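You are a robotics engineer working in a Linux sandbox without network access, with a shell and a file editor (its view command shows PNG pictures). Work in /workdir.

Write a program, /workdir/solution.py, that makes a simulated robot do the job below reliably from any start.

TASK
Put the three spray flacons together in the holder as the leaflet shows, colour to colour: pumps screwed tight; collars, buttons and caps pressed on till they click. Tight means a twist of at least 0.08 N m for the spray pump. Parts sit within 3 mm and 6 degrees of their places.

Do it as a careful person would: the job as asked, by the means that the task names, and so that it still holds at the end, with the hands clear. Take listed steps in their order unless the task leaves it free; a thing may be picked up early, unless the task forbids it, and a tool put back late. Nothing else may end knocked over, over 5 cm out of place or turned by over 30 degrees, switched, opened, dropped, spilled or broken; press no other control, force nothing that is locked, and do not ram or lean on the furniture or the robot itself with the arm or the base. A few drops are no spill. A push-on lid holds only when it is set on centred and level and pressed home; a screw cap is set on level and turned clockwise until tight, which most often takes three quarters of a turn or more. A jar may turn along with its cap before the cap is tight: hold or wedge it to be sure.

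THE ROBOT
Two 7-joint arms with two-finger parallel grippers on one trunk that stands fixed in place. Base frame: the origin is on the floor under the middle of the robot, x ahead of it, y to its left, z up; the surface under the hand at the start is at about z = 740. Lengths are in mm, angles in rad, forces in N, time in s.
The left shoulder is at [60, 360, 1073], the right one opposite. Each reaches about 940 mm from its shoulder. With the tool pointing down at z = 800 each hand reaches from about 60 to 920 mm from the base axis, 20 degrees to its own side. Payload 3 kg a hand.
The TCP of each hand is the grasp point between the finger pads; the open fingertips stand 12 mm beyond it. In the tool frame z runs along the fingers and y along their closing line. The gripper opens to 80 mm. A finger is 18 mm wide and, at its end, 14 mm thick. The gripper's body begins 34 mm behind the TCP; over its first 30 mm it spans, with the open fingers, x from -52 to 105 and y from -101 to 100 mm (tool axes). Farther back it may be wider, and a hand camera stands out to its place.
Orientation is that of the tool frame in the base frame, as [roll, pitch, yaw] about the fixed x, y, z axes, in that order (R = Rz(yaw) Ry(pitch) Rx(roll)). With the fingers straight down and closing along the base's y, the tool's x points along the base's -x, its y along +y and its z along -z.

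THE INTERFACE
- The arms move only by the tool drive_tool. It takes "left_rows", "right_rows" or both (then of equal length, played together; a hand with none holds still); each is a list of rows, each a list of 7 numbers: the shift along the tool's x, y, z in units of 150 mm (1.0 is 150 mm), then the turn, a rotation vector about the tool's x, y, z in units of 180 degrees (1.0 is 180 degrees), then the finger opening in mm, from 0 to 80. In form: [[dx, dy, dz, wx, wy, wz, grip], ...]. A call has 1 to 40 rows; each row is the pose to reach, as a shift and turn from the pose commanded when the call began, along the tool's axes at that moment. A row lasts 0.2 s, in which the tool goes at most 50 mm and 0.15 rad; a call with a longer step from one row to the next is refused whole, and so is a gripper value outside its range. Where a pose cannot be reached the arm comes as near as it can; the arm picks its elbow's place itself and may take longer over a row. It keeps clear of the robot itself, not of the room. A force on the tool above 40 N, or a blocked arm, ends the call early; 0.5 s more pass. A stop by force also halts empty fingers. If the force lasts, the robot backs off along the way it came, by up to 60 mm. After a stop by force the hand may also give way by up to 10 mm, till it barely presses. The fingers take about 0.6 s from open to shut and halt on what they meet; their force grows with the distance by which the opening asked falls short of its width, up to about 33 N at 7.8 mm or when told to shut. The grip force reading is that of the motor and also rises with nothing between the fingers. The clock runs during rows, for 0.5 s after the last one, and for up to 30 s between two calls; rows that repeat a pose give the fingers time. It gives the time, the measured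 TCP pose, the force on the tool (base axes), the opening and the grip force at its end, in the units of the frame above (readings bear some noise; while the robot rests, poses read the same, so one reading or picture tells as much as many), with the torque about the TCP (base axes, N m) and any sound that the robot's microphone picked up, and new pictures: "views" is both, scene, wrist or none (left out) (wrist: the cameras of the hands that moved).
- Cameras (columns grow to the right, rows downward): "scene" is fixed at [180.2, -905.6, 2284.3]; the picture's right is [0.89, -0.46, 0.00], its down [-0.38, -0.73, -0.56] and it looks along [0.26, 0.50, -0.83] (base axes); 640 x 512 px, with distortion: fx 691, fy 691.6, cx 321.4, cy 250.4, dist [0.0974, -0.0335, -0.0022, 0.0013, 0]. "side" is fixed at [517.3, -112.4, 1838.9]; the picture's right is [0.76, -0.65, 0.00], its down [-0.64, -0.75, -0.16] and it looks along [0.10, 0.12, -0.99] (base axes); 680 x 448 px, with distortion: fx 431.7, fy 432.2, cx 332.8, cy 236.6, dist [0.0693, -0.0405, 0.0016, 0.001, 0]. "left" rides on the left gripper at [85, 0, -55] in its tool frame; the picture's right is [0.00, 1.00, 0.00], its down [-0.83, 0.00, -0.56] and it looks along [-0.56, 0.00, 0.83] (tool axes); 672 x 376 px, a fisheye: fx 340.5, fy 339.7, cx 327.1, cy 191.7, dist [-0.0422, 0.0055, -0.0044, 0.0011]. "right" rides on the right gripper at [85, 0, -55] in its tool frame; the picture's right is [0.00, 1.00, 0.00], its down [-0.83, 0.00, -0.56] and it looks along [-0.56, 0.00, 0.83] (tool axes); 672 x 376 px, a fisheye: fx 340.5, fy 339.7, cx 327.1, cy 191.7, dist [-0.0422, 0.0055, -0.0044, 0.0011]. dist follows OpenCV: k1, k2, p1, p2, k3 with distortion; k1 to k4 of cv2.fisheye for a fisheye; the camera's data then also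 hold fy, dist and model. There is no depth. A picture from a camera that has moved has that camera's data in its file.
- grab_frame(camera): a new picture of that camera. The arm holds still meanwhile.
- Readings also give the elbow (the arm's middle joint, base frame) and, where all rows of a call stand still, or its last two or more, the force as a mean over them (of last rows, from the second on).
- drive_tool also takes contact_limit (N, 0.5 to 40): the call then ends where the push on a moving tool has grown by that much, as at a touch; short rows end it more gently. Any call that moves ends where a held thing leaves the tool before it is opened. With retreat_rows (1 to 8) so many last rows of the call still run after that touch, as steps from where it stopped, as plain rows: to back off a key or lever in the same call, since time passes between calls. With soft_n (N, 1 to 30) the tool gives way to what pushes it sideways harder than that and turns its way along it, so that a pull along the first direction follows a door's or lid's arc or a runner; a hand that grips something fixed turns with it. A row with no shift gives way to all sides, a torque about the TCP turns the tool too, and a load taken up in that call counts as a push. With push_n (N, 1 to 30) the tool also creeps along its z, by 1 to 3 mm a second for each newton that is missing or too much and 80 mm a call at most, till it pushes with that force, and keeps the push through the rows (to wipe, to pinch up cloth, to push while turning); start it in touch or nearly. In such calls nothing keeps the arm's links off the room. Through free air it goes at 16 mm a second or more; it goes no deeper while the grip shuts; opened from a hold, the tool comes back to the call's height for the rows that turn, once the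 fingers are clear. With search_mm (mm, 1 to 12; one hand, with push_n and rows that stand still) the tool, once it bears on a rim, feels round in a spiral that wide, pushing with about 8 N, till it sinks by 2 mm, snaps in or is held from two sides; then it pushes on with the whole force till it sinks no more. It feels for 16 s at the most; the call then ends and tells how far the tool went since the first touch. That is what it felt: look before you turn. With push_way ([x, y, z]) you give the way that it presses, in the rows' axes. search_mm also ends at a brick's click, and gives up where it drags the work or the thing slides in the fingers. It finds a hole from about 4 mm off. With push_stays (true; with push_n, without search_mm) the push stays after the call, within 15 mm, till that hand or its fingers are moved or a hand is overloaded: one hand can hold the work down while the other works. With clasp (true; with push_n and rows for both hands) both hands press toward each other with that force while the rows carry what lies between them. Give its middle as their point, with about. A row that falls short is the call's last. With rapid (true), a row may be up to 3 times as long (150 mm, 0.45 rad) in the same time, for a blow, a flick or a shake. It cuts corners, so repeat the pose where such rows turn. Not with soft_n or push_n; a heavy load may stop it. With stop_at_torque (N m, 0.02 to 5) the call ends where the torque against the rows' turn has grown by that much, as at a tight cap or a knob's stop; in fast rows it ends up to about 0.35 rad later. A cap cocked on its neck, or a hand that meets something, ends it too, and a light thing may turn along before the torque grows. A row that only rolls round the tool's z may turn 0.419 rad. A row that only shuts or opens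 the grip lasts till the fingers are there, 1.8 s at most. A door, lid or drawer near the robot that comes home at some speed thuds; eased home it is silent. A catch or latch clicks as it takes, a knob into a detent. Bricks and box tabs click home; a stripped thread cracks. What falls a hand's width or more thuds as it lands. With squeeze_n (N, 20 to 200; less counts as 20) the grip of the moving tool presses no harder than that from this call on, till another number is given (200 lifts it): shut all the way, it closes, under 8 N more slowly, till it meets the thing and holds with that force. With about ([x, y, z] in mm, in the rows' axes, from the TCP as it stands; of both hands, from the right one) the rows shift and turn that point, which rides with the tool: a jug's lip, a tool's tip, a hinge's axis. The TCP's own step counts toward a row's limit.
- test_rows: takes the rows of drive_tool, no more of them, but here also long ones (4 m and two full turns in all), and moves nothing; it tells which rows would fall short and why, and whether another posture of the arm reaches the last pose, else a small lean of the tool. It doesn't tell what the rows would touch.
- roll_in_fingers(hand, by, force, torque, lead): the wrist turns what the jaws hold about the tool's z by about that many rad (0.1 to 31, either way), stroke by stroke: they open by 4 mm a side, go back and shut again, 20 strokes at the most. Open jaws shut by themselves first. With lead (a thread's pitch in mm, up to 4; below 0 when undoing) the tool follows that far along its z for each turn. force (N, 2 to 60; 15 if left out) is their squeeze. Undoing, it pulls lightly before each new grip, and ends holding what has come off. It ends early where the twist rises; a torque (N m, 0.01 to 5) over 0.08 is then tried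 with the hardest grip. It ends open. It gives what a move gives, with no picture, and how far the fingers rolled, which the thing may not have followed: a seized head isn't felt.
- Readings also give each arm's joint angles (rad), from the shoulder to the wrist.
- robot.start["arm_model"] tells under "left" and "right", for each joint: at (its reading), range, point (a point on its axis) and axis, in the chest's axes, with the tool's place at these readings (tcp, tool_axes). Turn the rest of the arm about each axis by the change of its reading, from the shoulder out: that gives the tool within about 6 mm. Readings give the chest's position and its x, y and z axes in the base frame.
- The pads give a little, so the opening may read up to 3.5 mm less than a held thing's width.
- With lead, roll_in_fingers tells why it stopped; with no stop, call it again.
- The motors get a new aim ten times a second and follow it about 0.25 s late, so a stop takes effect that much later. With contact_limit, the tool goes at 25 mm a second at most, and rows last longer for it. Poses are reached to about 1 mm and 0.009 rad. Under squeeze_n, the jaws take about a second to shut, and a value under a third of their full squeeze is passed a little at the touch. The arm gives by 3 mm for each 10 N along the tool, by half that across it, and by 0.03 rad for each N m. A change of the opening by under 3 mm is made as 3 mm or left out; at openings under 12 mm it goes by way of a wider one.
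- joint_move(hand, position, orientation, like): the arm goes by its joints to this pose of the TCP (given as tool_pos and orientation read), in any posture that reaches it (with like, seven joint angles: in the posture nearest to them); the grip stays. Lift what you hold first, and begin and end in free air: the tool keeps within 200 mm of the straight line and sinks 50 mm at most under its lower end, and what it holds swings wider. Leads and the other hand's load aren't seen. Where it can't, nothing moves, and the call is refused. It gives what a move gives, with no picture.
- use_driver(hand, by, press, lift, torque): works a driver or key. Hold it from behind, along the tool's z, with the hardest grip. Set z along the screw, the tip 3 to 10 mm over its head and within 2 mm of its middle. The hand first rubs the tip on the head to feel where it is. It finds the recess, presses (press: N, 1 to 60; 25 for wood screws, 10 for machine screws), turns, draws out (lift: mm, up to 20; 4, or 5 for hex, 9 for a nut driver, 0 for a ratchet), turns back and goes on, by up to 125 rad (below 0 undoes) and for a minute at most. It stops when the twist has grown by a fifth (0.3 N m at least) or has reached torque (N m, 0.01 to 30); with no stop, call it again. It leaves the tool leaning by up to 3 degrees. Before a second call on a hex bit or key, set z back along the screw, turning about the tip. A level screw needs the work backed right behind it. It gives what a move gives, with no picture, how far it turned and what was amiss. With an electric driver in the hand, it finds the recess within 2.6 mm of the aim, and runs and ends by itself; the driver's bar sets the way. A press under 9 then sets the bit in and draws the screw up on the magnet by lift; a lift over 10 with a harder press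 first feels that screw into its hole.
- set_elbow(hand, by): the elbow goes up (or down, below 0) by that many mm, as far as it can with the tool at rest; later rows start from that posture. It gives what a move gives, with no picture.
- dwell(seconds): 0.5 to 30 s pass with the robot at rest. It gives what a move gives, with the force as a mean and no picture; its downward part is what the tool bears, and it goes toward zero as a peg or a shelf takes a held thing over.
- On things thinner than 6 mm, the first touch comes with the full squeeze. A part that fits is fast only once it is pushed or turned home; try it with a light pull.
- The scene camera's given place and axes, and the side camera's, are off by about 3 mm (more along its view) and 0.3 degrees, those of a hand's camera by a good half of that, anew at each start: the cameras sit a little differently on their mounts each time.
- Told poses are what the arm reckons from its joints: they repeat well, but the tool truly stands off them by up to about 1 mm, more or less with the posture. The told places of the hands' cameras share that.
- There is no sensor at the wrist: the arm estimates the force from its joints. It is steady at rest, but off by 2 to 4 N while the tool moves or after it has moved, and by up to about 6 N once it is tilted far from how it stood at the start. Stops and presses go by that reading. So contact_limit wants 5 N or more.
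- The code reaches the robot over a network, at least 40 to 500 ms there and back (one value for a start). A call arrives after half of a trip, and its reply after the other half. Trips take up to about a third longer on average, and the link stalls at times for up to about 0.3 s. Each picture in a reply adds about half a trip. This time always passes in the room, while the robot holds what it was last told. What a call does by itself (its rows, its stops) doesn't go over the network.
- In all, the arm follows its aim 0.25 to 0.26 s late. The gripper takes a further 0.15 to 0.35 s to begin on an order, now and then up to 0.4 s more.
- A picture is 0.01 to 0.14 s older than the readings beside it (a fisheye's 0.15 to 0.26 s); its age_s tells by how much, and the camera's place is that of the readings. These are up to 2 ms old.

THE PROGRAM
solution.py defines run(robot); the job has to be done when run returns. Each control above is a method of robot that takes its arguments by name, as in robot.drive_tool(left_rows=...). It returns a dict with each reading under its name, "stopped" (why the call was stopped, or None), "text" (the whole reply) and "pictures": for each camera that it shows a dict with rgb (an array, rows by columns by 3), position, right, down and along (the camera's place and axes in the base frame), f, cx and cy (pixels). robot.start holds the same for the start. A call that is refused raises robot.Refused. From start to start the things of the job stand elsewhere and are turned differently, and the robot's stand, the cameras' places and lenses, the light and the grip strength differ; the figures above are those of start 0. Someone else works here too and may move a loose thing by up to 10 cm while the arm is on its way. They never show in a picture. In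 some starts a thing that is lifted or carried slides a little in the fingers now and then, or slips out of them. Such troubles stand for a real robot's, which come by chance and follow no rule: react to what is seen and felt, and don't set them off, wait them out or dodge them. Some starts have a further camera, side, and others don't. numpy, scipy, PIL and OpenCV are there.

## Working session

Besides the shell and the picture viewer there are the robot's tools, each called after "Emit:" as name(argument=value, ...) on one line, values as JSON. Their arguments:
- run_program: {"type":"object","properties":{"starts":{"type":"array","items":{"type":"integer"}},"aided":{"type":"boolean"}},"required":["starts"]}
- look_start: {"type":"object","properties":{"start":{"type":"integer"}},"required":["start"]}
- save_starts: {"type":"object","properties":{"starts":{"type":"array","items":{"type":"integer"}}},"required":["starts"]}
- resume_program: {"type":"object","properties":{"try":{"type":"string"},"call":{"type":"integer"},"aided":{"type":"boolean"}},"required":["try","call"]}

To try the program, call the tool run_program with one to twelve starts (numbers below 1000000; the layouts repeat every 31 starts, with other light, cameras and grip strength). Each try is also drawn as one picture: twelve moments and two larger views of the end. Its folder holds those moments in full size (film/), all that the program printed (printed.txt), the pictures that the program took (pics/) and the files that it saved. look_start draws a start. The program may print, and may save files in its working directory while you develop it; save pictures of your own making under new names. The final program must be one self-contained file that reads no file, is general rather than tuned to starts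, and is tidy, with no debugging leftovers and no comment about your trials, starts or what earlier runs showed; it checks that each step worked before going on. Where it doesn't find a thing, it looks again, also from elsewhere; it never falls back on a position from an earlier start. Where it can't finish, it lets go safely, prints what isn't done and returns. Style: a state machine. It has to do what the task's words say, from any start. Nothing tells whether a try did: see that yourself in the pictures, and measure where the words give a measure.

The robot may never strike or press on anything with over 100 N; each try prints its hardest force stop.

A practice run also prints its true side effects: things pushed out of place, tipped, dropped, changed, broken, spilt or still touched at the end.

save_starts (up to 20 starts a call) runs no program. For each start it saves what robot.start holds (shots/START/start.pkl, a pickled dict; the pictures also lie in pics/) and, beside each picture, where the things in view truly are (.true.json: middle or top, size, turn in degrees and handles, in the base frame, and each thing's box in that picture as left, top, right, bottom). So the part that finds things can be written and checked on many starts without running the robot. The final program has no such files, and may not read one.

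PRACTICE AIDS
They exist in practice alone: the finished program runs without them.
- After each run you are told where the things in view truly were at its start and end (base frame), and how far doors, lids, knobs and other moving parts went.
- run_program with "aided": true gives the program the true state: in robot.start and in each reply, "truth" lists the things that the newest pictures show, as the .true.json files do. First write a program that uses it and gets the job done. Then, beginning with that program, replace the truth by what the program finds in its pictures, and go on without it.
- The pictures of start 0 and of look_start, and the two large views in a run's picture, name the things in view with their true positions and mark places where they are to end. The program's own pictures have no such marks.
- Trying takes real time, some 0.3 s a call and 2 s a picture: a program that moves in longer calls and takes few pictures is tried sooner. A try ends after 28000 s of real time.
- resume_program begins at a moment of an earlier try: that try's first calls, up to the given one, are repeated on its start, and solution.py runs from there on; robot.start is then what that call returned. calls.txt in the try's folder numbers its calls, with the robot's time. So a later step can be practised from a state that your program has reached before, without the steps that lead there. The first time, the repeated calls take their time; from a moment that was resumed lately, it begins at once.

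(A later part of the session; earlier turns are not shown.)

```bash
cd /workdir && cat src/70_job.py
```

```text
# ---------------------------------------------------------------- the job

SURVEYS = (     # places of the left hand, mirrored for the right, and the tilt in degrees
    ((520, 430, 1030, -5), (720, 430, 1030, -15), (720, 130, 1030, -15), (520, 130, 1030, -5)),
    ((540, 280, 980, 0), (620, 30, 980, -5), (770, 260, 990, -10), (680, 520, 990, -10)))
PUMP_SQUEEZE, FULL_SQUEEZE = 28.0, 200.0
SURE = 0.08                         # the evidence from which a part's open end counts as known
SPARE_TURNS = 0.7                   # how much further a pump is turned than its height calls for
MAX_TROUBLES = 25


class Job:
    """The state machine: each state is a method that does one step, checks it, and returns the next state."""

    def __init__(self, robot):
        self.robot = robot
        self.arms = [Arm(robot, 'left'), Arm(robot, 'right')]
        self.world = World()
        self.pocket = None          # the pocket, and
        self.thing = None           # the loose part, that the present step is about
        self.move = None
        self.held = None            # the part in the hand, in the tool's frame
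        self.tries = Counter()
        self.abandoned = set()

    def run(self):
        state = self.survey
        while state:
            try:
                state = state()
            except (Trouble, self.robot.Refused) as trouble:
                print(f'Trouble: {trouble}.')
                state = self.recover if self.again('anything', MAX_TROUBLES) else self.finish

    def again(self, what, limit):
        """Count a try at something; True while it has not been tried too often."""
        self.tries[what] += 1
        return self.tries[what] <= limit

    # ------------------------------------------------------------ moving and looking

    def use(self, arm):
        """Work with this arm, the other out of its way."""
        for other in self.arms:
            if other is not arm:
                other.park()
        if abs(arm.joints[2]) > 0.7:
            arm.park()
        self.arm = arm
        return arm

    def carried(self):
        """The held part in the base frame."""
        arm = self.arm
        return replace(self.held, centre=arm.place + arm.axes @ self.held.centre, axes=arm.axes @ self.held.axes)

    def load(self):
        return self.held.corners()[::4] if self.held else np.zeros((0, 3))

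    def go(self, goal):
        """Take the hand over everything else to a pose in free air."""
        arm = self.arm
        arrived = arm.follow(Relief(self.world.things()).route(arm, goal, self.load()))
        if not arrived or arm.miss(goal)[0] > 2.5 and not arm.move(goal):
            raise Trouble(f'the {arm.name} hand was stopped ({arm.stopped})')
        if np.any(np.array(arm.miss(goal)) > (3.0, 0.05)):
            raise Trouble(f'the {arm.name} hand did not get where it was sent')

    def hover(self, pose):
        """Go to just above a working pose."""
        self.go(Relief(self.world.things()).raised(self.arm, pose, self.load()))

    def look(self, pose):
        """Two shots of the place of a working pose, from above and behind it, one from either side."""
        arm, relief, shots = self.arm, Relief(self.world.things()), []
        _, across, along = tool_axes(pose).T
        for side in (-1, 1):
            spot = shifted(pose, 32 * side * across - 35 * along + 30 * UP)
            self.go(arm.drawn_in(relief.raised(arm, arm.drawn_in(spot), self.load(), 12.0)))
            shots.append(arm.shot([self.carried()] if self.held else []))
        return shots

    def measure(self, pose):
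        """Look at the present part from near a working pose, and note where it is now."""
        views = [self.arm.eye.view(shot) for shot in self.look(pose)]
        self.note(self.world.find_again(self.thing, views))
        return views

    def note(self, found):
        known, self.thing = self.thing, found
        self.world.swap(known, found)
        if not found:
            raise Trouble(f'the {known} is not where it was')

    def release(self):
        """Let go of the held part and lift the hand clear of it."""
        arm, thing = self.arm, squared(self.carried())
        arm.grip(arm.width + JAW_PLAY + 1)
        self.thing, self.held = thing, None
        self.world.swap(None, thing)
        self.lift()

    def lift(self):
        self.arm.rise(Relief(self.world.things()).raised(self.arm, self.arm.pose, self.load(), 10.0)[2])

    def check_hold(self):
        """Trouble if the held part has left the jaws."""
        if self.arm.width < min(self.held.solids[0].size) - 4.5:
            lost, self.held = self.held, None
            raise Trouble(f'the {lost} is not between the fingers')

    def offset(self, thing, seat):
        """How far a part stands aside from its seat and above it, and by what angle it leans."""
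        shift = thing.centre - seat.centre
        return np.linalg.norm(shift[:2]), shift[2], np.arccos(np.clip(thing.axis[2], -1, 1))

    def perched(self, thing, seat):
        """Whether the part sits squarely on its seat, home or not."""
        aside, above, lean = self.offset(thing, seat)
        return aside < 3.5 and above < KINDS[thing.name].perch + 3.5 and lean < 0.2

    # ------------------------------------------------------------ states

    def survey(self):
        """Look over the whole table, and again from elsewhere if something is not found."""
        views = []
        for poses in SURVEYS:
            for arm in sorted(self.arms, key=lambda arm: arm.parked):
                self.use(arm).grip(OPEN)
                arm.park()
                shots = []
                for x, y, z, tilt in poses:
                    if not arm.move(np.array([x, arm.side * y, z, 0, tilt * DEG])):
                        raise Trouble(f'the {arm.name} hand was stopped ({arm.stopped})')
                    shots.append(arm.shot())
                arm.eye = arm.eye or Eye(shots)
                views += map(arm.eye.view, shots)
            try:
                self.world.update(views)
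                if not self.world.missing():
                    break
            except Trouble:
                if poses is SURVEYS[-1]:
                    raise
        return self.choose

    def choose(self):
        """Pick the next step in the leaflet's order, and the part for it."""
        world = self.world
        todo = [pocket for pocket in COLOURS if len(world.mounted[pocket]) < len(KINDS) and pocket not in self.abandoned]
        if not todo:
            return self.finish
        self.pocket = min(todo, key=lambda pocket: (len(world.mounted[pocket]), self.tries[world.next_part(pocket).name, pocket] // 3,
                                                    -world.pocket(pocket)[0]))
        seat = world.next_part(self.pocket)
        parts = [thing for thing in world.loose if (thing.name, thing.colour) == (seat.name, seat.colour)]
        if not self.again((seat.name, self.pocket), 14):
            self.abandoned.add(self.pocket)
            return self.choose
        if not parts:
            if not self.again(('search', self.pocket), 2):
                self.abandoned.add(self.pocket)
            raise Trouble(f'no {seat} is to be seen')
        self.thing = min(parts, key=lambda thing: (np.linalg.norm(thing.centre - seat.centre) > 20, thing.axis[2] < 0.9,
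                                                   self.tries[thing], -thing.centre[2] // 30, thing.centre[0]))
        if self.perched(self.thing, seat):
            return self.tighten if seat.name == 'pump' else self.check
        if KINDS[seat.name].mouth and abs(self.thing.axis[2]) < 0.7 and self.thing.certainty < SURE:
            return self.inspect
        self.move = plan_move(self.arms, world, self.thing, seat)
        if not self.move:
            self.tries[self.thing] += 1
            self.tries[seat.name, self.pocket] += 2
            return self.choose
        return self.approach

    def inspect(self):
        """Look into the ends of a lying part until it is clear which one is open."""
        for end in (-1, 1, -1):
            arm, pose = plan_inspection(self.arms, self.world, self.thing, end)
            self.use(arm).grip(OPEN)
            self.go(pose)
            self.note(self.world.find_again(self.thing, [arm.eye.view(arm.shot())]))
            if self.thing.certainty > SURE or abs(self.thing.axis[2]) > 0.7:
                break
        self.thing.certainty = max(self.thing.certainty, SURE)
        return self.choose

    def approach(self):
        """Measure the part from close by, and plan the carry again with that."""
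        before = self.move
        self.use(before.arm).grip(OPEN)
        self.measure(before.pick)
        self.move = plan_move(self.arms, self.world, self.thing, self.world.next_part(self.pocket), before)
        if not self.move or self.thing.axis @ before.thing.axis < 0.7:
            return self.choose
        alike = self.move.arm is before.arm and np.abs(wrap(self.move.pick[3:] - before.pick[3:])).max() < 40 * DEG
        return self.pick if alike else self.approach if self.again(('approach', self.pocket), 12) else self.choose

    def pick(self):
        move, arm, thing = self.move, self.arm, self.move.thing
        arm.grip(move.width + JAW_PLAY)
        self.hover(move.pick)
        arm.feel(move.pick)
        if arm.miss(move.pick)[0] > 3.0:
            raise Trouble(f'the fingers met something on their way to the {thing}')
        arm.grip(0, squeeze_n=PUMP_SQUEEZE if thing.name == 'pump' else FULL_SQUEEZE)
        self.world.swap(self.thing)
        self.held = replace(thing, centre=(thing.centre - arm.place) @ arm.axes * [1, 0, 1], axes=arm.axes.T @ thing.axes)
        self.check_hold()
        if arm.width > move.width + 2:
            raise Trouble(f'the fingers did not close on the {thing} as they should')
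        arm.follow([shifted(arm.pose, 8 * UP)], step=8)
        self.lift()
        self.check_hold()
        return self.aim if move.final else self.set_down

    def placing(self, goal):
        """The pose that brings the held part to a goal, close to the planned one."""
        held, arm = self.held, self.arm
        grip = Grips(held.axes.T[None], (-held.centre @ held.axes)[None], np.array([arm.width + 1]), np.zeros(1))
        poses, costs = (values[0] for values in stances(arm, Relief(self.world.things()), goal, grip, slack=1.5))
        costs = costs + (wrap(poses[:, 3] - self.move.place[3]) / (25 * DEG)) ** 2
        if not np.isfinite(costs.min()):
            raise Trouble(f'the {held} cannot be put in place as it is held')
        return poses[costs.argmin()]

    def set_down(self):
        """Put the part on a free spot, from where it can be taken in a better way."""
        self.hover(self.move.place)
        self.arm.feel(shifted(self.move.place, -(DROP + 1) * UP), step=3)
        self.check_hold()
        self.release()
        return self.choose

    def aim(self):
        """Measure both the held part and its seat, with the hand close to where it will work."""
        world, arm = self.world, self.arm
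        shots = self.look(self.move.place)
        self.check_hold()
        views = [arm.eye.view(shot) for shot in shots]
        holder = world.fit_holder(world.holder, views, 3.0)
        if holder.score < BARELY:
            raise Trouble('the holder is not where it was')
        world.holder, base = holder, None
        if world.mounted[self.pocket]:
            base = fitted(world.stack(self.pocket), views, [1, 1, 0.5, 0, 0, 0.02], [holder], (4, 2, 2))
            if base.score < BARELY:
                raise Trouble(f'the {self.pocket} flacon does not look as it should')
        self.held = measured_in_hand(self.held, [arm.eye.close_view(shot) for shot in shots])
        self.move.goal = world.next_part(self.pocket, base)
        self.move.place = self.placing(self.move.goal)
        return self.mount

    def mount(self):
        """Lower the part on to its seat, and press it home if it clicks on."""
        arm, kind, place = self.arm, KINDS[self.held.name], self.move.place
        clicks, caught = arm.clicks, place[2] + kind.perch + 2.5
        self.hover(place)
        if arm.feel(shifted(place, (kind.entry + 3) * UP)):
            arm.feel(shifted(place, kind.perch * UP), step=2.5)
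            arm.push(TOUCH, rows=3)
            self.check_hold()
            if arm.place[2] < place[2] - 3.5:
                raise Trouble(f'the {self.held} finds nothing to sit on')
            if kind.push and arm.place[2] < caught:
                arm.push(kind.push, soft_n=3)
            if arm.clicks == clicks and (kind.push or arm.place[2] > caught):
                arm.push(max(kind.push, 8), search_mm=3)
        self.check_hold()
        if arm.clicks == clicks and arm.place[2] > caught:
            self.lift()
            if self.again(('mount', self.held.name, self.pocket), 2):
                return self.aim
            self.tries['mount', self.held.name, self.pocket] = 0
            raise Trouble(f'the {self.held} does not go on to its seat')
        self.release()
        return self.mounted() if arm.clicks > clicks else self.tighten if self.thing.name == 'pump' else self.check

    def height_on_seat(self, pose):
        """How far above its seat the present part stands, or None if it does not sit on it squarely."""
        world = self.world
        views = [self.arm.eye.view(shot) for shot in self.look(pose)]
        holder = world.fit_holder(world.holder, views, 3.0)
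        if holder.score < BARELY:
            raise Trouble('the holder is not where it was')
        world.holder = holder
        self.note(world.find_again(self.thing, views))
        seat = world.next_part(self.pocket)
        return self.offset(self.thing, seat)[1] if self.perched(self.thing, seat) else None

    def mounted(self):
        self.world.mounted[self.pocket].append(self.thing.name)
        self.world.swap(self.thing)
        print(f'The {self.thing} is home in the {self.pocket} pocket.')
        return self.choose

    def check(self):
        """See whether the part is home."""
        arm, pose = plan_push(self.arms, self.world, self.thing, self.arm)
        self.use(arm).grip(OPEN)
        height = self.height_on_seat(pose)
        if height is None:
            return self.choose
        return self.mounted() if height < 1.2 else self.push_home

    def push_home(self):
        """Press a part that is not quite home with the fingertips."""
        arm, pose = plan_push(self.arms, self.world, self.thing, self.arm)
        clicks = arm.clicks
        self.use(arm).grip(self.thing.solids[0].size[1] / 2)
        self.hover(pose)
        arm.feel(shifted(pose, -2 * UP), step=2.5)
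        arm.push(min(KINDS[self.thing.name].push + 6, 30), soft_n=3)
        self.lift()
        return self.mounted() if arm.clicks > clicks else self.choose

    def tighten(self):
        """Screw the pump down, stroke by stroke, until it stands on its seat and the fingers slip round it."""
        world, seat = self.world, self.world.next_part(self.pocket)
        arm, start, angle = plan_stroke(self.arms, Relief(world.things(self.thing)), seat)
        middle = start - np.eye(5)[3] * angle / 2
        self.use(arm).grip(OPEN)
        before = self.height_on_seat(middle)
        if before is None:
            return self.choose
        start[:3] = self.thing.centre + (start[2] - seat.centre[2] - before + 0.5) * UP
        width = self.thing.solids[0].size[0]
        arm.grip(width + JAW_PLAY)
        self.hover(start)
        if not arm.feel(start):
            raise Trouble('the fingers met something beside the pump')
        arm.grip(0, squeeze_n=PUMP_SQUEEZE)
        for left in reversed(range(int(np.ceil((max(before, 0) / PITCH + SPARE_TURNS) * 2 * np.pi / angle)))):
            turned = abs(arm.width - width) < 3.5 and arm.spin(-angle, width + JAW_PLAY)
            if not turned or left and not arm.spin(angle, 0):
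                arm.grip(width + JAW_PLAY)
                raise Trouble('the pump could not be turned')
        self.lift()
        arm.grip(OPEN)
        after = self.height_on_seat(middle)
        return self.mounted() if after is not None and after < 0.8 else self.choose

    def put_back(self):
        """Set down what the hand still holds where it was taken from, and raise the hand."""
        if self.held:
            try:
                self.check_hold()
                self.lift()
                self.hover(self.move.pick)
                self.arm.feel(self.move.pick)
            finally:
                if self.held:
                    self.held.certainty = 0.0
                    self.release()
        self.arm.rise(950)

    def recover(self):
        self.put_back()
        return self.survey

    def finish(self):
        """Clear the hands away and tell what is left undone."""
        for step in (self.put_back, self.arm.park, *(arm.park for arm in self.arms)):
            try:
                step()
            except (Trouble, self.robot.Refused) as trouble:
                print(f'Trouble: {trouble}.')
        undone = [f'{name} ({pocket} pocket)' for name in KINDS for pocket in COLOURS if name not in self.world.mounted[pocket]]
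        print('Not done: ' + ', '.join(undone) + '.' if undone else 'All three flacons are put together.')


def run(robot):
    Job(robot).run()
```

```bash
cd /workdir && cat exp/log.py tmp/lg.py tmp/ed.py build.py tmp/plansim.py; ls tmp exp
```

```text
# ---------------------------------------------------------------- dev logging
import pickle, time, traceback, sys
np.set_printoptions(precision=1, suppress=True, linewidth=220)
LOG = {'shots': [], 'states': [], 'calls': []}
CLOCK = {'t': 0.0, 'calls': 0, 'truth': None}
RESUME = None
STOP_AT = None
MAX_TROUBLES = 7

def P(*a):
    if 'f' not in CLOCK: CLOCK['f'] = open('log.txt', 'w')
    _print('[%d %.0f]' % (CLOCK['calls'], CLOCK['t']), *a, flush=True, file=CLOCK['f'])

_print = print
def print(*a):
    P(*a)
    if ' is home in ' not in a[0]: _print(*a)

def fp(p):
    return '(%.1f %.1f %.1f | %.0f %.0f)' % (*p[:3], np.degrees(wrap(p[3])), np.degrees(p[4]))

def ft(t):
    if t is None: return 'None'
    return '%s %s ax%s sc%.2f ce%.2f' % (t, t.centre, np.array2string(t.axis, precision=2), t.score, t.certainty)

def vs_truth(t):
    if t is None or not CLOCK['truth']: return ''
    c = [x for x in CLOCK['truth'] if x['name'].split()[-1] == t.name]
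    if not c: return ''
    m = t.placed(np.array([0, 0, {'flacon': 5.5, 'pump': -22.5, 'holder': 13}.get(t.name, 0)]))
    x = min(c, key=lambda x: np.linalg.norm(m - x['centre']))
    return ' ERR%s tilt%s' % (m - x['centre'], x['tilt'])

class Spy:
    def __init__(self, robot):
        self._r = robot; self.start = robot.start; self.Refused = robot.Refused
    def __getattr__(self, name):
        f = getattr(self._r, name)
        def call(**kw):
            CLOCK['calls'] += 1
            try:
                r = f(**kw)
            except self.Refused as e:
                P('REFUSED', name, str(e)[:300]); raise
            CLOCK['t'] = r.get('time', CLOCK['t'])
            if r.get('truth') is not None and name == 'grab_frame': CLOCK['truth'] = r['truth']
            opts = {k: v for k, v in kw.items() if k not in ('left_rows', 'right_rows', 'camera', 'like', 'position', 'orientation', 'hand', 'push_way')}
            if name == 'drive_tool':
                h = 'left' if 'left_rows' in kw else 'right'
                LOG['calls'].append((CLOCK['calls'], CLOCK.get('state'), h, kw[h + '_rows'][-1], opts, {k[len(h) + 1:]: v for k, v in r.items() if k.startswith(h)}, r.get('stopped')))
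                if opts or r.get('stopped') or r.get('heard') or CLOCK.get('state') == 'tighten' and not any(kw[h + '_rows'][-1][:3]):
                    P('   ', h[0], len(kw[h + '_rows']), ' '.join('%s=%s' % (k[:6], v) for k, v in opts.items()), '->', np.array(r[h + '_tool_pos']), 'F', np.array(r[h + '_wrist_force']), 'Mz', r[h + '_moment'][2], 'w', r[h + '_grip_width'],
                      ('STOP ' + str(r['stopped']).split('):')[-1][:70]) if r.get('stopped') else '', ('HEARD ' + str(r['heard'])) if r.get('heard') else '')
            elif r.get('stopped') or r.get('heard'):
                P('   ', name, r.get('stopped'), r.get('heard'))
            return r
        return call

import types
_m = sys.modules['sol'] = types.ModuleType('sol')
for _k, _v in list(globals().items()):
    if isinstance(_v, type) and _v.__module__ == __name__:
        _v.__module__ = 'sol'; setattr(_m, _k, _v)

def _getstate(self):
    return {k: v for k, v in self.__dict__.items() if k != 'robot'}
Arm.__getstate__ = _getstate

def after(owner, name, tell):
    f = owner[name] if isinstance(owner, dict) else getattr(owner, name)
    def g(*a, **k):
        t0 = time.process_time(); r = f(*a, **k); tell(r, time.process_time() - t0, *a, **k); return r
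    g.__name__ = name
    if isinstance(owner, dict): owner[name] = g
    else: setattr(owner, name, g)

def _shot(r, dt, arm, *a, **k):
    LOG['shots'].append(dict(call=CLOCK['calls'], hand=arm.name, truth=CLOCK['truth'], state=CLOCK.get('state'),
                             shot=replace(r, picture={k: v for k, v in r.picture.items() if k != 'rgb'})))
after(Arm, 'shot', _shot)
def _update(r, dt, w, *a, **k):
    P('  update %.0fs' % dt, 'missing', w.missing(), 'holder', w.holder.centre, '%.0f' % np.degrees(bearing(w.holder.axes[:, 0])), '%.2f' % w.holder.score)
    if not CLOCK.get('updated') or w.missing():
        for t in w.loose: P('     ', ft(t))
    CLOCK['updated'] = True
after(World, 'update', _update)
after(World, 'find_again', lambda r, dt, w, known, *a, **k: P('  seen', ft(r), 'moved', '' if r is None else r.centre - known.centre, vs_truth(r)))
def _holder(r, dt, w, h, *a, **k):
    if CLOCK.get('state') != 'survey': P('  holder', r.centre, '%.1f sc%.2f' % (np.degrees(bearing(r.axes[:, 0])), r.score), 'moved', r.centre - h.centre, vs_truth(r))
after(World, 'fit_holder', _holder)
after(globals(), 'measured_in_hand', lambda r, dt, held, *a, **k: P('  in hand', ft(r), 'shift', r.centre - held.centre, 'turn', np.degrees(Rotation.from_matrix(r.axes @ held.axes.T).as_rotvec())))
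after(globals(), 'plan_move', lambda m, dt, *a, **k: P('  plan', 'None' if m is None else '%s %s -> %s w%.0f cost %.1f %s %.1fs' % (m.arm.name, fp(m.pick), fp(m.place), m.width, m.cost, '' if m.final else 'BENCH', dt)))
after(globals(), 'plan_stroke', lambda r, dt, *a, **k: P('  stroke', r[0].name, fp(r[1]), np.degrees(r[2])))
after(Job, 'placing', lambda r, dt, job, goal: P('  placing', fp(r), 'goal', goal.centre, 'base-pocket', (goal.centre - job.world.pocket(job.pocket))[:2]))
after(Job, 'height_on_seat', lambda r, dt, job, *a: P('  HEIGHT', None if r is None else round(r, 2)))

def _run(self, state=None):
    state = state or self.survey
    while state:
        CLOCK['state'] = state.__name__
        LOG['states'].append((CLOCK['calls'], state.__name__, pickle.dumps({k: v for k, v in self.__dict__.items() if k != 'robot'})))
        if state.__name__ != 'choose': P(state.__name__.upper(), self.pocket, self.thing or '', 'j3 %.1f' % self.arm.joints[2])
        if STOP_AT and STOP_AT(self, state.__name__): return
        try:
            state = state()
        except (Trouble, self.robot.Refused) as trouble:
            print(f'TROUBLE {CLOCK["state"]} {CLOCK["calls"]}: {trouble}.')
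            state = self.recover if self.again('anything', MAX_TROUBLES) else self.finish

def run(robot):
    spy = Spy(robot)
    try:
        if RESUME:
            call, name, blob = RESUME
            job = Job.__new__(Job); job.__dict__.update(pickle.loads(blob)); job.robot = spy; CLOCK['calls'] = call
            for arm in job.arms: arm.robot = spy
            _run(job, getattr(job, name))
        else:
            _run(Job(spy))
    except Exception:
        print(traceback.format_exc())
    finally:
        LOG['shots'] = pickle.dumps(LOG['shots'])
        import gzip; pickle.dump(LOG, gzip.open('log.pkl.gz', 'wb', 1))
        P('cpu %.0f' % time.process_time(), 'module', __name__)
import pickle,gzip,glob,sys,cv2,numpy as np
sys.path.insert(0,'/workdir/tmp')
from sol import *
from data import crop,draw
from mont import mont
np.set_printoptions(precision=2,suppress=True,linewidth=200)
class Run:
    def __init__(s,r):
        s.dir=glob.glob(f'/workdir/runs/{r}*')[0]; L=pickle.load(gzip.open(s.dir+'/log.pkl.gz')); s.states=L['states']; s.shots={x['call']:x for x in pickle.loads(L['shots'])}
        s.files=dict(zip(sorted(s.shots),sorted([f for f in glob.glob(s.dir+'/pics/*.png') if '/000_' not in f],key=lambda f:int(f.split('/')[-1].split('_')[0]))))
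        s.eyes={a.name:a.eye for a in s.job(10**6).arms}
    def job(s,call,name=None):
        c,n,b=[x for x in s.states if x[0]<=call and name in(None,x[1])][-1]
        j=Job.__new__(Job); j.__dict__.update(pickle.loads(b)); j.state=n; j.call=c; return j
    def shot(s,c):
        x=s.shots[c]
        if 'rgb' not in x['shot'].picture: x['shot'].picture['rgb']=cv2.imread(s.files[c])[:,:,::-1].copy()
        return x['shot']
    def view(s,c): return s.eyes[s.shots[c]['hand']].view(s.shot(c))
    def close(s,c): return s.eyes[s.shots[c]['hand']].close_view(s.shot(c))
    def calls(s,a,b): return [c for c in s.shots if a<=c<=b]
def gaps_on(im,v,t,P,half,S,others=(),reach=3):
    o=v.pixels(np.array(P,float)).round().astype(int)-half
    f=outline_gaps(t,v,Screens([*others,*v.screens]),reach)
    for row in f:
        u=(v.pixels(row[:3])-o)*S+(S-1)/2; w=row[7]; cv2.circle(im,tuple(u.round().astype(int)),2,(0,int(255*w),int(255*(1-w))),-1)
    return im
def show(items,out='/workdir/tmp/o.png',cols=4,half=50,S=3):
    ims=[gaps_on(crop(v,t.centre,half,S),v,t,t.centre,half,S,o) for v,t,*o2 in items for o in [o2[0] if o2 else ()]]
    while len(ims)%cols: ims.append(np.zeros_like(ims[0]))
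    cv2.imwrite(out,np.vstack([np.hstack(ims[i:i+cols]) for i in range(0,len(ims),cols)]))
def sub(p,old,new):
    p='/workdir/src/'+p; s=open(p).read(); assert s.count(old)==1,(p,old,s.count(old)); open(p,'w').write(s.replace(old,new))
def cut(p,a,b,new):
    p='/workdir/src/'+p; s=open(p).read(); i=s.index(a); j=s.index(b,i); open(p,'w').write(s[:i]+new+s[j:])
H,G,A,T,V,S,W,P,J='00_head.py 10_geometry.py 20_arm.py 30_things.py 40_vision.py 50_survey.py 55_world.py 60_planning.py 70_job.py'.split()
import glob,sys
parts=[open(f).read().strip('\n') for f in sorted(glob.glob('/workdir/src/*.py'))+sys.argv[1:]]
open('/workdir/solution.py','w').write('\n\n\n'.join(parts)+'\n')
if len(sys.argv)==1: open('/workdir/tmp/sol.py','w').write('\n\n\n'.join(parts)+'\n')
import sys,pickle,json,glob,time
sys.path.insert(0,'/workdir/tmp')
from sol import *
np.set_printoptions(precision=0,suppress=True,linewidth=200)
class R: pass
def arms_for(s):
    r=R(); r.start=pickle.load(open(f'/workdir/shots/{s}/start.pkl','rb')); return [Arm(r,'left'),Arm(r,'right')]
def world_for(s,rng):
    th={}
    for f in glob.glob(f'/workdir/shots/{s}/pics/*.true.json'):
        for t in json.load(open(f))['things']: th[(t['name'],tuple(t['centre']))]=t
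    w=World(); T=list(th.values()); P=np.array([t['centre'] for t in T if 'pump' in t['name']]); yaw=[t['yaw'] for t in T if 'pump' in t['name']][0]*DEG
    c=P.mean(0); a=wrap(yaw+np.pi/2,np.pi); tc=c-75*heading(a)
    on=np.array([t['centre'] for t in T if t['name'].split()[-1] in('cap','collar','button') and t['foot_top_z'][0]>744]); off=np.array([t['centre'] for t in T if t['name'].split()[-1] in('cap','collar','button') and t['foot_top_z'][0]<744]).reshape(-1,3)
    G=grid(np.arange(660,800,3),np.arange(-420,-120,3),[0]); dd=lambda X:(np.abs(X[None,:,:2]-G[:,None,:2])-[140,130]).max(-1)
    m=np.minimum((-dd(on)).min(1,initial=99),dd(off).min(1,initial=99)); g=G[(np.minimum(m,16)-np.hypot(G[:,0]-tc[0]+20,G[:,1]-tc[1]+600)/100).argmax()]
    w.furniture=[standing('leaflet','',LEAFLET,tc[0]+210,tc[1]-330,0.1),standing('tray','',TRAY,*tc[:2],a),standing('tray','',TRAY,*g[:2],0.),standing('rack','',RACK,*c[:2],yaw)]
    w.table=(MAP_X[:,None]>tc[0]-215)&(np.abs(MAP_Y-tc[1]+300)<630)&~covered(w.furniture[:1])
    for t in T:
        n=t['name'].split()[-1]; c=np.array(t['centre'],float); ax=turn(t['yaw']*DEG*UP)
        if n=='holder': w.holder=standing('holder','',HOLDER,*c[:2],t['yaw']*DEG); continue
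        if t['tilt']: ax=turn(rng.uniform(0,7)*UP)@turn([0,np.pi/2,0])
        w.loose.append(resting(n,t['name'].split()[0] if n!='pump' else 'white',c[0],c[1],ax,806 if n=='pump' else w.support(*c[:2]) if w.holder else 746 if t['foot_top_z'][0]>744 else 740))
    return w
def at(arm,p):
    arm.place,arm.axes=p[:3].copy(),tool_axes(p); arm.joints=np.zeros(7); arm.joints[6]=arm.side*arm.posture(p)[3]
def sim(w,arms,verbose=True):
    out=[]
    for name in KINDS:
        for pocket in sorted(COLOURS,key=lambda p:-w.pocket(p)[0]):
            seat=w.next_part(pocket); parts=sorted([t for t in w.loose if (t.name,t.colour)==(seat.name,seat.colour)],key=lambda t:(t.axis[2]<.9,t.centre[0])); thing=parts[0]
            if abs(thing.axis[2])<.7: plan_inspection(arms,w,thing,-1)
            for k in range(5):
                t0=time.time(); m=plan_move(arms,w,thing,seat)
                if not m: out.append(f'!!{name}'); print('FAIL',name,pocket,thing.centre,thing.axis*10); w.swap(thing); break
                f=lambda p:'%s %4d %3d'%(p[:3],np.degrees(wrap(p[3])),np.degrees(p[4]))
                if verbose: print('%-13s %-5s %s -> %s w%.0f cost %.1f %s %.1fs'%(thing,m.arm.name,f(m.pick),f(m.place),m.width,m.cost,'' if m.final else 'BENCH',time.time()-t0))
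                w.swap(thing); rel=Relief(w.things()); ax=tool_axes(m.pick); load=((thing.corners()-m.pick[:3])@ax)[::4]; m.arm.width=m.width
                at(m.arm,rel.raised(m.arm,m.pick,load,10))
                try: rel.route(m.arm,rel.raised(m.arm,m.place,load),load)
                except Trouble as e: print('ROUTE',name,e)
                out.append('%s%s%.0f'%(name[:2] if k==0 else '>',m.arm.name[0].upper(),m.cost))
                if m.final: break
                thing=m.goal; w.swap(None,thing)
            if name=='pump':
                a,st,ang=plan_stroke(arms,Relief(w.things()),seat); out.append('(%s%d,%d)'%(a.name[0],np.degrees(ang),np.degrees(st[4])))
            w.mounted[pocket].append(name)
    return out
if __name__=='__main__':
    if sys.argv[1]=='w':
        for k in sys.argv[2:]: sim(pickle.load(open(f'/workdir/tmp/w{k}.pkl','rb')),arms_for([6,9,25,3][int(k)]))
    else:
        for s in map(int,sys.argv[1:]):
            t=time.time(); print(s,*sim(world_for(s,np.random.default_rng(s)),arms_for(s),len(sys.argv)==2),'%.0fs'%(time.time()-t),flush=True)
exp:
c1.py
e1.py
e2.py
e3.py
e4.py
e5.py
e6.py
e7.py
e8.py
lib.py
log.py

tmp:
a.png
a1.py
a2.py
a3.py
a4.py
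a5.py
b.png
c.png
cal.pkl
calib.py
calib2.py
calib3.py
calib4.py
cams.pkl
d.png
data.py
dev.py
dump.py
ed.py
leaf.png
lg.py
m.png
m_016_start6.png
m_017_start25.png
m_017_start3.png
m_017_start9.png
mont.py
o.png
p1.txt
p2.txt
plansim.py
s1.py
s2.py
s3.py
sol.py
stat.py
t1.py
t10.py
t11.py
t12.py
t13.py
t14.py
t15.py
t16.py
t2.py
t3.py
t4.py
t5.py
t6.py
t7.py
t8.py
t9.py
t_log.py
v1.py
w0.pkl
w1.pkl
w2.pkl
w3.pkl
```

```bash
cd /workdir && python build.py && grep -n "" runs/020_start14/log.txt | sed -n 1,175p | cut -c1-200
```

```text
1:[0 0] SURVEY None  j3 0.1
2:[20 35]   update 17s missing [] holder [754.1 -44.7 740.4] -178 0.69
3:[20 35]       red flacon [640.3 139.1 771.9] ax[0. 0. 1.] sc0.82 ce0.12
4:[20 35]       green flacon [654.4 379.2 778. ] ax[0. 0. 1.] sc0.79 ce0.12
5:[20 35]       blue flacon [757.  366.6 778.3] ax[0. 0. 1.] sc0.77 ce0.12
6:[20 35]       white pump [812.6 253.2 811.9] ax[0. 0. 1.] sc0.66 ce0.12
7:[20 35]       white pump [806.4 323.  811.8] ax[0. 0. 1.] sc0.60 ce0.12
8:[20 35]       white pump [799.8 392.6 812. ] ax[0. 0. 1.] sc0.61 ce0.12
9:[20 35]       gold collar [ 655.  -235.1  753.1] ax[0. 0. 1.] sc0.88 ce0.20
10:[20 35]       gold collar [ 580.7 -217.9  752.7] ax[0. 0. 1.] sc0.90 ce0.20
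11:[20 35]       gold collar [ 586.5 -329.5  753.3] ax[0. 0. 1.] sc0.75 ce0.22
12:[20 35]       black button [ 863.2 -246.6  746.9] ax[0. 0. 1.] sc0.97 ce0.15
13:[20 35]       black button [ 726.1 -335.3  752.8] ax[0. 0. 1.] sc0.93 ce0.18
14:[20 35]       black button [ 646.3 -350.9  752.5] ax[0. 0. 1.] sc0.88 ce0.20
15:[20 35]       red cap [ 774.9 -271.5  761.7] ax[ 0.46 -0.89 -0.02] sc0.78 ce0.01
16:[20 35]       green cap [ 555.1 -465.4  754.9] ax[-0.99  0.14  0.01] sc0.76 ce0.00
17:[20 35]       blue cap [ 677.  -430.7  761.6] ax[-0.98  0.21 -0.01] sc0.80 ce0.02
18:[20 35]   plan right (640.3 139.1 797.5 | 169 -24) -> (829.2 -47.6 804.0 | -178 -24) w30 cost 1.0  0.1s
19:[20 35] APPROACH red red flacon j3 0.4
20:[25 64]   seen red flacon [640.2 141.  773.6] ax[0. 0. 1.] sc0.44 ce0.12 moved [-0.   1.9  1.7]  ERR[0.2 1.  2.1] tilt0
21:[25 64]   plan right (640.2 141.0 799.1 | 169 -24) -> (829.2 -47.6 804.0 | -178 -24) w30 cost 1.0  0.1s
22:[25 64] PICK red red flacon j3 0.5
23:[28 72]     r 12 contac=7.0 -> [639.8 141.1 799.6] F [-0.1  1.3 -0.6] Mz -0.06 w 38.4  
24:[29 74]     r 1 squeez=200.0 -> [639.8 140.9 799.6] F [ 0.1  1.1 -0.4] Mz -0.07 w 29.9  
25:[30 76] AIM red red flacon j3 0.4
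26:[34 82]   holder [753.2 -42.5 740.1] -178.3 sc0.85 moved [-0.9  2.2 -0.2]  ERR[0.2 1.5 0.1] tilt0
27:[34 82]   in hand red flacon [-10.6   0.   24.4] ax[ 0.42 -0.   -0.91] sc0.47 ce0.12 shift [-0.3  0.   0.4] turn [-0.  -0.6  0. ]
28:[34 82]   placing (827.8 -45.4 804.7 | -179 -25) goal [828.3 -45.3 778.1] base-pocket [0. 0.]
29:[34 82] MOUNT red red flacon j3 0.5
30:[36 88]     r 6 contac=7.0 -> [827.7 -45.1 827.7] F [ 0.3  0.6 -2.8] Mz 0.01 w 29.9  
31:[37 91]     r 14 contac=7.0 -> [828.2 -45.7 805.8] F [-0.7  0.   2.5] Mz -0.1 w 29.9  
32:[38 93]     r 3 push_n=7.0 -> [828.2 -45.7 805.8] F [-1.2 -0.2  5.7] Mz -0.11 w 29.9  
33:[40 97] CHECK red red flacon j3 0.5
34:[46 109]   holder [754.5 -43.1 739.9] -178.5 sc0.94 moved [ 1.3 -0.5 -0.2]  ERR[ 1.5  0.9 -0.1] tilt0
35:[46 109]   seen red flacon [829.3 -45.5 778.8] ax[0. 0. 1.] sc0.64 ce0.12 moved [ 0.5  0.1 -0.4]  ERR[0.3 0.5 1.3] tilt0
36:[46 109]   HEIGHT 0.91
37:[46 109] The red flacon is home in the red pocket.
38:[46 109]   plan left (654.4 379.2 803.6 | -91 12) -> (754.6 -48.1 803.5 | 2 12) w30 cost 0.5  0.1s
39:[46 109] APPROACH green green flacon j3 0.2
40:[52 124]   seen green flacon [653.8 380.3 778.8] ax[0. 0. 1.] sc0.53 ce0.12 moved [-0.6  1.   0.8]  ERR[-0.2  0.3  1.3] tilt0
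41:[52 124]   plan left (653.8 380.3 804.4 | -92 12) -> (754.6 -48.1 803.5 | 2 12) w30 cost 0.5  0.1s
42:[52 124] PICK green green flacon j3 -0.0
43:[55 133]     l 12 contac=7.0 -> [653.9 380.3 804.5] F [-0.7 -0.8  1.6] Mz -0.02 w 39.1  
44:[56 135]     l 1 squeez=200.0 -> [653.9 380.2 804.7] F [-0.4 -0.9  1.6] Mz -0.02 w 29.9  
45:[57 137] AIM green green flacon j3 -0.0
46:[61 145]   holder [753.7 -44.1 740.4] -178.4 sc0.86 moved [-0.8 -1.   0.5]  ERR[ 0.7 -0.1  0.4] tilt0
47:[61 145]   in hand green flacon [ 5.2 -0.2 25.3] ax[-0.23  0.01 -0.97] sc0.55 ce0.12 shift [-0.2 -0.2  0. ] turn [ 0.1  1.1 -0. ]
48:[61 145]   placing (753.1 -49.1 804.2 | 2 13) goal [753.8 -49.1 778.4] base-pocket [0. 0.]
49:[61 145] MOUNT green green flacon j3 -0.4
50:[63 150]     l 6 contac=7.0 -> [753.4 -49.3 826.9] F [-0.1 -0.1  0.3] Mz 0.11 w 29.9  
51:[64 154]     l 14 contac=7.0 -> [752.9 -48.9 805.3] F [ 1.  -0.8  2.8] Mz 0.1 w 29.9  
52:[65 155]     l 3 push_n=7.0 -> [753.  -49.  805.2] F [ 0.6 -0.3  6.9] Mz 0.09 w 29.9  
53:[67 159] CHECK green green flacon j3 -0.3
54:[72 165]   holder [754.  -44.  740.2] -178.4 sc0.79 moved [ 0.4  0.1 -0.2]  ERR[1.  0.  0.2] tilt0
55:[72 165]   seen green flacon [754.3 -49.3 779.1] ax[0. 0. 1.] sc0.60 ce0.12 moved [ 0.6 -0.  -0.3]  ERR[ 0.3 -0.3  1.6] tilt0
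56:[72 165]   HEIGHT 0.87
57:[72 165] The green flacon is home in the green pocket.
58:[72 165]   plan left (757.0 366.6 810.3 | 1 0) -> (679.2 -51.1 810.2 | -88 0) w46 cost 1.7  0.1s
59:[72 165] APPROACH blue blue flacon j3 -0.3
60:[76 173]   seen blue flacon [755.6 367.2 780.3] ax[0. 0. 1.] sc0.81 ce0.12 moved [-1.4  0.6  2. ]  ERR[-1.4  0.2  2.8] tilt0
61:[76 173]   plan left (755.6 367.2 811.5 | 0 0) -> (679.2 -51.1 810.2 | -88 0) w46 cost 1.7  0.1s
62:[76 173] PICK blue blue flacon j3 -0.4
63:[79 179]     l 8 contac=7.0 -> [755.6 366.8 811.8] F [-0.2 -1.6  1.5] Mz 0.15 w 55.0  
64:[80 181]     l 1 squeez=200.0 -> [755.4 367.2 812.1] F [-0.4 -0.5  0.8] Mz 0.07 w 45.3  
65:[81 183] AIM blue blue flacon j3 -0.3
66:[85 191]   holder [753.3 -44.  740.1] -178.3 sc0.67 moved [-0.8 -0.  -0.1]  ERR[0.3 0.  0.1] tilt0
67:[85 191]   in hand blue flacon [-1.  -0.1 33.2] ax[-0.01  0.   -1.  ] sc0.72 ce0.12 shift [-0.8 -0.1  0.6] turn [-0.2  1.  -0. ]
68:[85 191]   placing (678.3 -49.7 811.3 | -88 1) goal [678.5 -51.2 778.1] base-pocket [0. 0.]
69:[85 191] MOUNT blue blue flacon j3 0.0
70:[87 197]     l 6 contac=7.0 -> [678.2 -49.6 834.7] F [ 0.  -0.5 -0.6] Mz -0.05 w 45.3  
71:[88 200]     l 14 contac=7.0 -> [678.5 -49.4 812. ] F [-1.2  0.3  2.2] Mz -0.05 w 45.3  
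72:[89 202]     l 3 push_n=7.0 -> [678.6 -49.4 812. ] F [-1.8  0.2  6.3] Mz -0.06 w 45.3  
73:[91 206] CHECK blue blue flacon j3 0.0
74:[96 214]   holder [754.1 -44.3 740.2] -178.4 sc0.78 moved [ 0.8 -0.3  0.1]  ERR[ 1.1 -0.3  0.2] tilt0
75:[96 214]   seen blue flacon [679.1 -51.6 779. ] ax[0. 0. 1.] sc0.65 ce0.12 moved [ 0.4 -0.8  0.2]  ERR[ 1.1 -0.6  1.5] tilt0
76:[96 214]   HEIGHT 0.82
77:[96 214] The blue flacon is home in the blue pocket.
78:[96 214]   plan left (799.8 392.6 822.4 | -91 30) -> (829.2 -47.2 828.6 | -43 30) w20 cost 2.3  1.0s
79:[96 214] APPROACH red white pump j3 -0.3
80:[100 224]   seen white pump [799.6 393.5 812.3] ax[0. 0. 1.] sc0.54 ce0.12 moved [-0.2  0.9  0.2]  ERR[ 0.6 -0.5 -0.2] tilt0
81:[100 224]   plan left (799.6 393.5 822.7 | -95 30) -> (829.2 -47.2 828.6 | -43 30) w20 cost 2.3  0.9s
82:[100 224] PICK red white pump j3 0.2
83:[103 232]     l 10 contac=7.0 -> [799.7 393.7 822.8] F [-1.  -2.3  0.7] Mz 0.0 w 28.3  
84:[104 234]     l 1 squeez=28.0 -> [799.7 393.7 822.9] F [-0.9 -2.2  0.7] Mz 0.0 w 18.6  
85:[106 238] AIM red white pump j3 0.3
86:[110 246]   holder [753.8 -44.2 740.8] -178.0 sc0.64 moved [-0.3  0.1  0.6]  ERR[ 0.8 -0.2  0.8] tilt0
87:[110 246]   in hand white pump [ 4.8 -0.   9.1] ax[-0.52  0.   -0.85] sc0.68 ce0.12 shift [-0.4 -0.  -0.2] turn [-0.   1.4  0. ]
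88:[110 246]   placing (828.3 -45.7 829.0 | -43 31) goal [828.8 -46.1 818.7] base-pocket [-0.2  0.5]
89:[110 246] MOUNT red white pump j3 -0.0
90:[112 254]     l 16 contac=7.0 -> [828.5 -45.6 842.1] F [ 0.2 -1.9  1. ] Mz 0.03 w 18.6  
91:[113 256]     l 8 contac=7.0 -> [828.4 -46.2 834.3] F [ 0.5 -1.7 -0.8] Mz 0.03 w 18.6  
92:[114 258]     l 3 push_n=7.0 -> [828.9 -46.6 834. ] F [-2.1 -1.2  7.2] Mz 0.01 w 18.6  
93:[116 262] TIGHTEN red white pump j3 -0.0
94:[116 262]   stroke right (829.0 -46.6 827.9 | 62 24) 90.0
95:[123 278]   holder [754.8 -43.2 739.9] -178.3 sc0.72 moved [ 1.   1.  -0.9]  ERR[ 1.8  0.8 -0.1] tilt0
96:[123 278]   seen white pump [830.3 -46.4 822.5] ax[0. 0. 1.] sc0.72 ce0.12 moved [ 0.9  0.7 -1.2]  ERR[ 1.3  0.6 -1. ] tilt0
97:[123 278]   HEIGHT 4.66
98:[124 280]     r 1  -> [806.2 -20.8 890.7] F [ 1.3 -0.8 -0.6] Mz 0.15 w 28.3  
99:[126 286]     r 11 contac=7.0 -> [830.1 -46.4 826.9] F [ 1.8 -0.4  0.3] Mz -0.16 w 28.3  
100:[127 288]     r 1 squeez=28.0 -> [830.  -46.4 827. ] F [ 1.4 -0.6  0.6] Mz -0.08 w 19.1  
101:[128 292]     r 14  -> [829.7 -46.7 827.7] F [-0.2  1.2 -0.8] Mz 0.0 w 29.0  
102:[129 296]     r 14  -> [829.6 -47.2 827.9] F [ 0.3 -0.2  1.4] Mz -0.3 w 18.9  
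103:[130 301]     r 14  -> [829.9 -46.6 827.8] F [-0.2  0.4 -0.2] Mz -0.29 w 29.0  
104:[131 305]     r 14  -> [829.9 -46.7 828.1] F [ 0.1 -0.9 -0.8] Mz -0.15 w 18.9  
105:[132 309]     r 14  -> [829.4 -46.5 827.5] F [ 0.4  0.8 -1.4] Mz -0.17 w 29.0  
106:[133 314]     r 14  -> [830.  -47.  827.3] F [ 0.3  0.3 -0.5] Mz -0.07 w 18.9  
107:[134 318]     r 14  -> [829.1 -46.7 827.8] F [ 0.8  0.7 -0.9] Mz -0.2 w 29.0  
108:[135 323]     r 14  -> [829.8 -46.2 827.4] F [ 0.7 -0.3 -0.1] Mz 0.07 w 18.9  
109:[136 327]     r 14  -> [829.8 -46.3 827.4] F [-0.2  1.1 -0.2] Mz -0.02 w 28.8  
110:[137 331]     r 14  -> [829.8 -46.7 827.5] F [ 0.8  1.1 -0.6] Mz -0.16 w 18.6  
111:[138 335]     r 14  -> [829.5 -46.  827.2] F [-0.6  0.9 -0.4] Mz -0.12 w 28.8  
112:[139 340]     r 14  -> [830.3 -47.  827.3] F [ 0.5 -0.1  0.3] Mz 0.16 w 18.6  
113:[140 344]     r 14  -> [829.8 -46.5 827.3] F [ 0.1 -0.1 -0.5] Mz 0.05 w 28.8  
114:[141 349]     r 14  -> [829.9 -46.9 827.2] F [ 1.3 -0.3 -0.2] Mz -0.04 w 18.6  
115:[142 353]     r 14  -> [830.1 -46.4 827.4] F [ 0.2  0.9 -0.9] Mz -0.02 w 29.0  
116:[143 357]     r 14  -> [830.2 -46.8 827.3] F [ 0.  -0.9  0.2] Mz -0.03 w 18.9  
117:[144 361]     r 14  -> [829.5 -46.5 827.1] F [ 0.4  0.6 -0.9] Mz -0.12 w 29.2  
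118:[145 366]     r 14  -> [829.8 -46.9 827.3] F [ 0.1  0.  -0.8] Mz -0.13 w 18.9  
119:[146 370]     r 14  -> [829.7 -46.6 827. ] F [-0.2  1.4 -0.9] Mz 0.0 w 29.2  
120:[148 374]     r 1  -> [830.  -46.9 863.8] F [ 0.6  0.4 -2.6] Mz -0.21 w 80.0  
121:[152 380]   holder [754.4 -43.3 740.4] -178.2 sc0.69 moved [-0.4 -0.1  0.5]  ERR[1.4 0.7 0.4] tilt0
122:[152 380]   seen white pump [829.1 -45.5 817.2] ax[0. 0. 1.] sc0.77 ce0.12 moved [-1.2  1.  -5.4]  ERR[ 1.1  0.5 -0.3] tilt0
123:[152 380]   HEIGHT -1.21
124:[152 380] The white pump is home in the red pocket.
125:[152 380]   plan left (806.4 323.0 820.9 | -16 12) -> (754.6 -48.3 827.5 | -28 12) w20 cost 0.2  1.2s
126:[152 380] APPROACH green white pump j3 0.1
127:[160 398]   seen white pump [806.2 323.6 812.5] ax[0. 0. 1.] sc0.62 ce0.12 moved [-0.2  0.6  0.7]  ERR[ 0.2 -0.4 -0. ] tilt0
128:[160 398]   plan left (806.2 323.6 821.6 | -16 12) -> (754.6 -48.3 827.5 | -28 12) w20 cost 0.2  1.2s
129:[160 398] PICK green white pump j3 0.2
130:[163 407]     l 10 contac=7.0 -> [806.3 324.2 821.1] F [-0.3 -1.4  2. ] Mz 0.01 w 28.8  
131:[164 409]     l 1 squeez=28.0 -> [806.3 324.  821.2] F [ 0.4 -2.5  1.5] Mz -0.02 w 18.6  
132:[166 413] AIM green white pump j3 0.2
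133:[170 420]   holder [753.7 -44.2 741.1] -178.2 sc0.71 moved [-0.7 -1.   0.7]  ERR[ 0.7 -0.2  1.1] tilt0
134:[170 420]   in hand white pump [ 2.4 -0.1  8.4] ax[-0.23  0.   -0.97] sc0.62 ce0.12 shift [ 0.5 -0.1 -0.1] turn [ 0.   1.2 -0. ]
135:[170 420]   placing (754.4 -49.5 828.0 | -28 13) goal [754.  -49.4 819.2] base-pocket [ 0.2 -0.2]
136:[170 420] MOUNT green white pump j3 0.2
137:[172 427]     l 16 contac=7.0 -> [754.2 -49.1 840.8] F [ 0.1 -1.3  1.8] Mz 0.13 w 18.6  
138:[173 430]     l 7 contac=7.0 -> [754.4 -49.3 834. ] F [-1.5 -1.3  1. ] Mz -0.01 w 18.6  
139:[174 431]     l 3 push_n=7.0 -> [754.3 -49.4 832.7] F [-2.9 -1.2  5.4] Mz 0.07 w 18.6  
140:[176 435] TIGHTEN green white pump j3 0.2
141:[176 435]   stroke right (753.9 -49.2 824.3 | -178 0) 180.0
142:[182 449]   holder [754.3 -42.9 740.2] -178.2 sc0.62 moved [ 0.6  1.3 -0.9]  ERR[1.3 1.1 0.2] tilt0
143:[182 449]   seen white pump [754.9 -48.8 823.2] ax[0. 0. 1.] sc0.72 ce0.12 moved [ 1.   0.5 -0.7]  ERR[ 0.9  0.2 -0.3] tilt0
144:[182 449]   HEIGHT 5.05
145:[183 454]     r 1  -> [722.7 -50.  889.3] F [-0.2 -0.2  0. ] Mz -0.2 w 28.1  
146:[185 461]     r 11 contac=7.0 -> [754.4 -48.5 824.2] F [-0.1  1.  -0.7] Mz 0.01 w 28.1  
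147:[186 463]     r 1 squeez=28.0 -> [754.5 -48.5 824.2] F [ 0.   1.  -0.7] Mz 0.01 w 18.6  
148:[187 466]     r 11  -> [754.5 -48.9 824. ] F [-0.2  0.4 -0.4] Mz 0.24 w 28.5  
149:[188 470]     r 11  -> [754.8 -48.6 823.2] F [ 0.8  0.9 -0.8] Mz -0.06 w 18.9  
150:[189 474]     r 11  -> [754.4 -48.2 823.8] F [ 0.7 -0.2  0.2] Mz -0.25 w 28.8  
151:[190 478]     r 11  -> [754.7 -48.6 824.1] F [-0.4  0.   2.2] Mz -0.26 w 18.6  
152:[191 481]     r 11  -> [754.5 -48.4 824. ] F [ 1.3  1.  -0.9] Mz -0.21 w 28.5  
153:[192 485]     r 11  -> [754.3 -48.5 823.4] F [ 1.5  1.  -0.5] Mz 0.15 w 18.6  
154:[193 489]     r 11  -> [754.8 -48.8 823.9] F [ 0.8  0.9 -0.1] Mz -0.11 w 28.8  
155:[194 493]     r 11  -> [754.7 -48.5 823.8] F [ 1.1 -0.2 -0.8] Mz -0.02 w 18.6  
156:[195 496]     r 11  -> [755.4 -48.9 824. ] F [ 0.7  0.4 -0.2] Mz -0.18 w 29.0  
157:[197 500]     r 1  -> [755.  -48.9 861.2] F [ 0.2  0.  -0.5] Mz -0.13 w 80.0  
158:[201 507]   holder [754.2 -42.6 740.4] -178.4 sc0.62 moved [-0.   0.3  0.3]  ERR[0.2 0.4 0.4] tilt0
159:[201 507]   seen white pump [754.3 -47.8 817.2] ax[0. 0. 1.] sc0.74 ce0.12 moved [-0.6  0.9 -6. ]  ERR[ 0.3  0.2 -0.3] tilt0
160:[201 507]   HEIGHT -1.19
161:[201 507] The white pump is home in the green pocket.
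162:[201 507]   plan left (812.6 253.2 819.7 | 1 0) -> (679.4 -49.7 826.2 | -148 0) w20 cost 0.0  1.2s
163:[201 507] APPROACH blue white pump j3 0.3
164:[209 525]   seen white pump [812.8 254.1 811.8] ax[0. 0. 1.] sc0.98 ce0.12 moved [ 0.2  0.9 -0.1]  ERR[ 0.8  0.1 -0.7] tilt0
165:[209 525]   plan left (812.8 254.1 819.6 | 1 0) -> (679.4 -49.7 826.2 | -148 0) w20 cost 0.0  1.3s
166:[209 525] PICK blue white pump j3 0.2
167:[212 535]     l 10 contac=7.0 -> [813.1 254.5 819.7] F [-1.3 -1.7  1.9] Mz 0.02 w 28.8  
168:[213 536]     l 1 squeez=28.0 -> [813.2 254.5 819.8] F [-1.3 -1.8  1.8] Mz 0.03 w 18.9  
169:[215 541] AIM blue white pump j3 0.2
170:[220 551]   holder [753.5 -43.6 740.7] -178.5 sc0.77 moved [-0.7 -1.   0.3]  ERR[-0.5 -0.6  0.7] tilt0
171:[220 551]   in hand white pump [ 0.3 -0.   8.1] ax[ 0.01  0.   -1.  ] sc0.46 ce0.12 shift [-0.1 -0.   0.1] turn [ 0.1 -0.8  0. ]
172:[220 551]   placing (678.4 -51.1 827.1 | -148 -0) goal [678.7 -50.9 819. ] base-pocket [-0.  -0.4]
173:[220 551] MOUNT blue white pump j3 0.7
174:[222 558]     l 16 contac=7.0 -> [678.1 -51.  839.6] F [-0.5 -1.1  1.9] Mz 0.08 w 18.9  
175:[223 561]     l 7 contac=7.0 -> [678.2 -51.5 832.7] F [-1.5 -1.3  1.3] Mz 0.0 w 18.9  
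```

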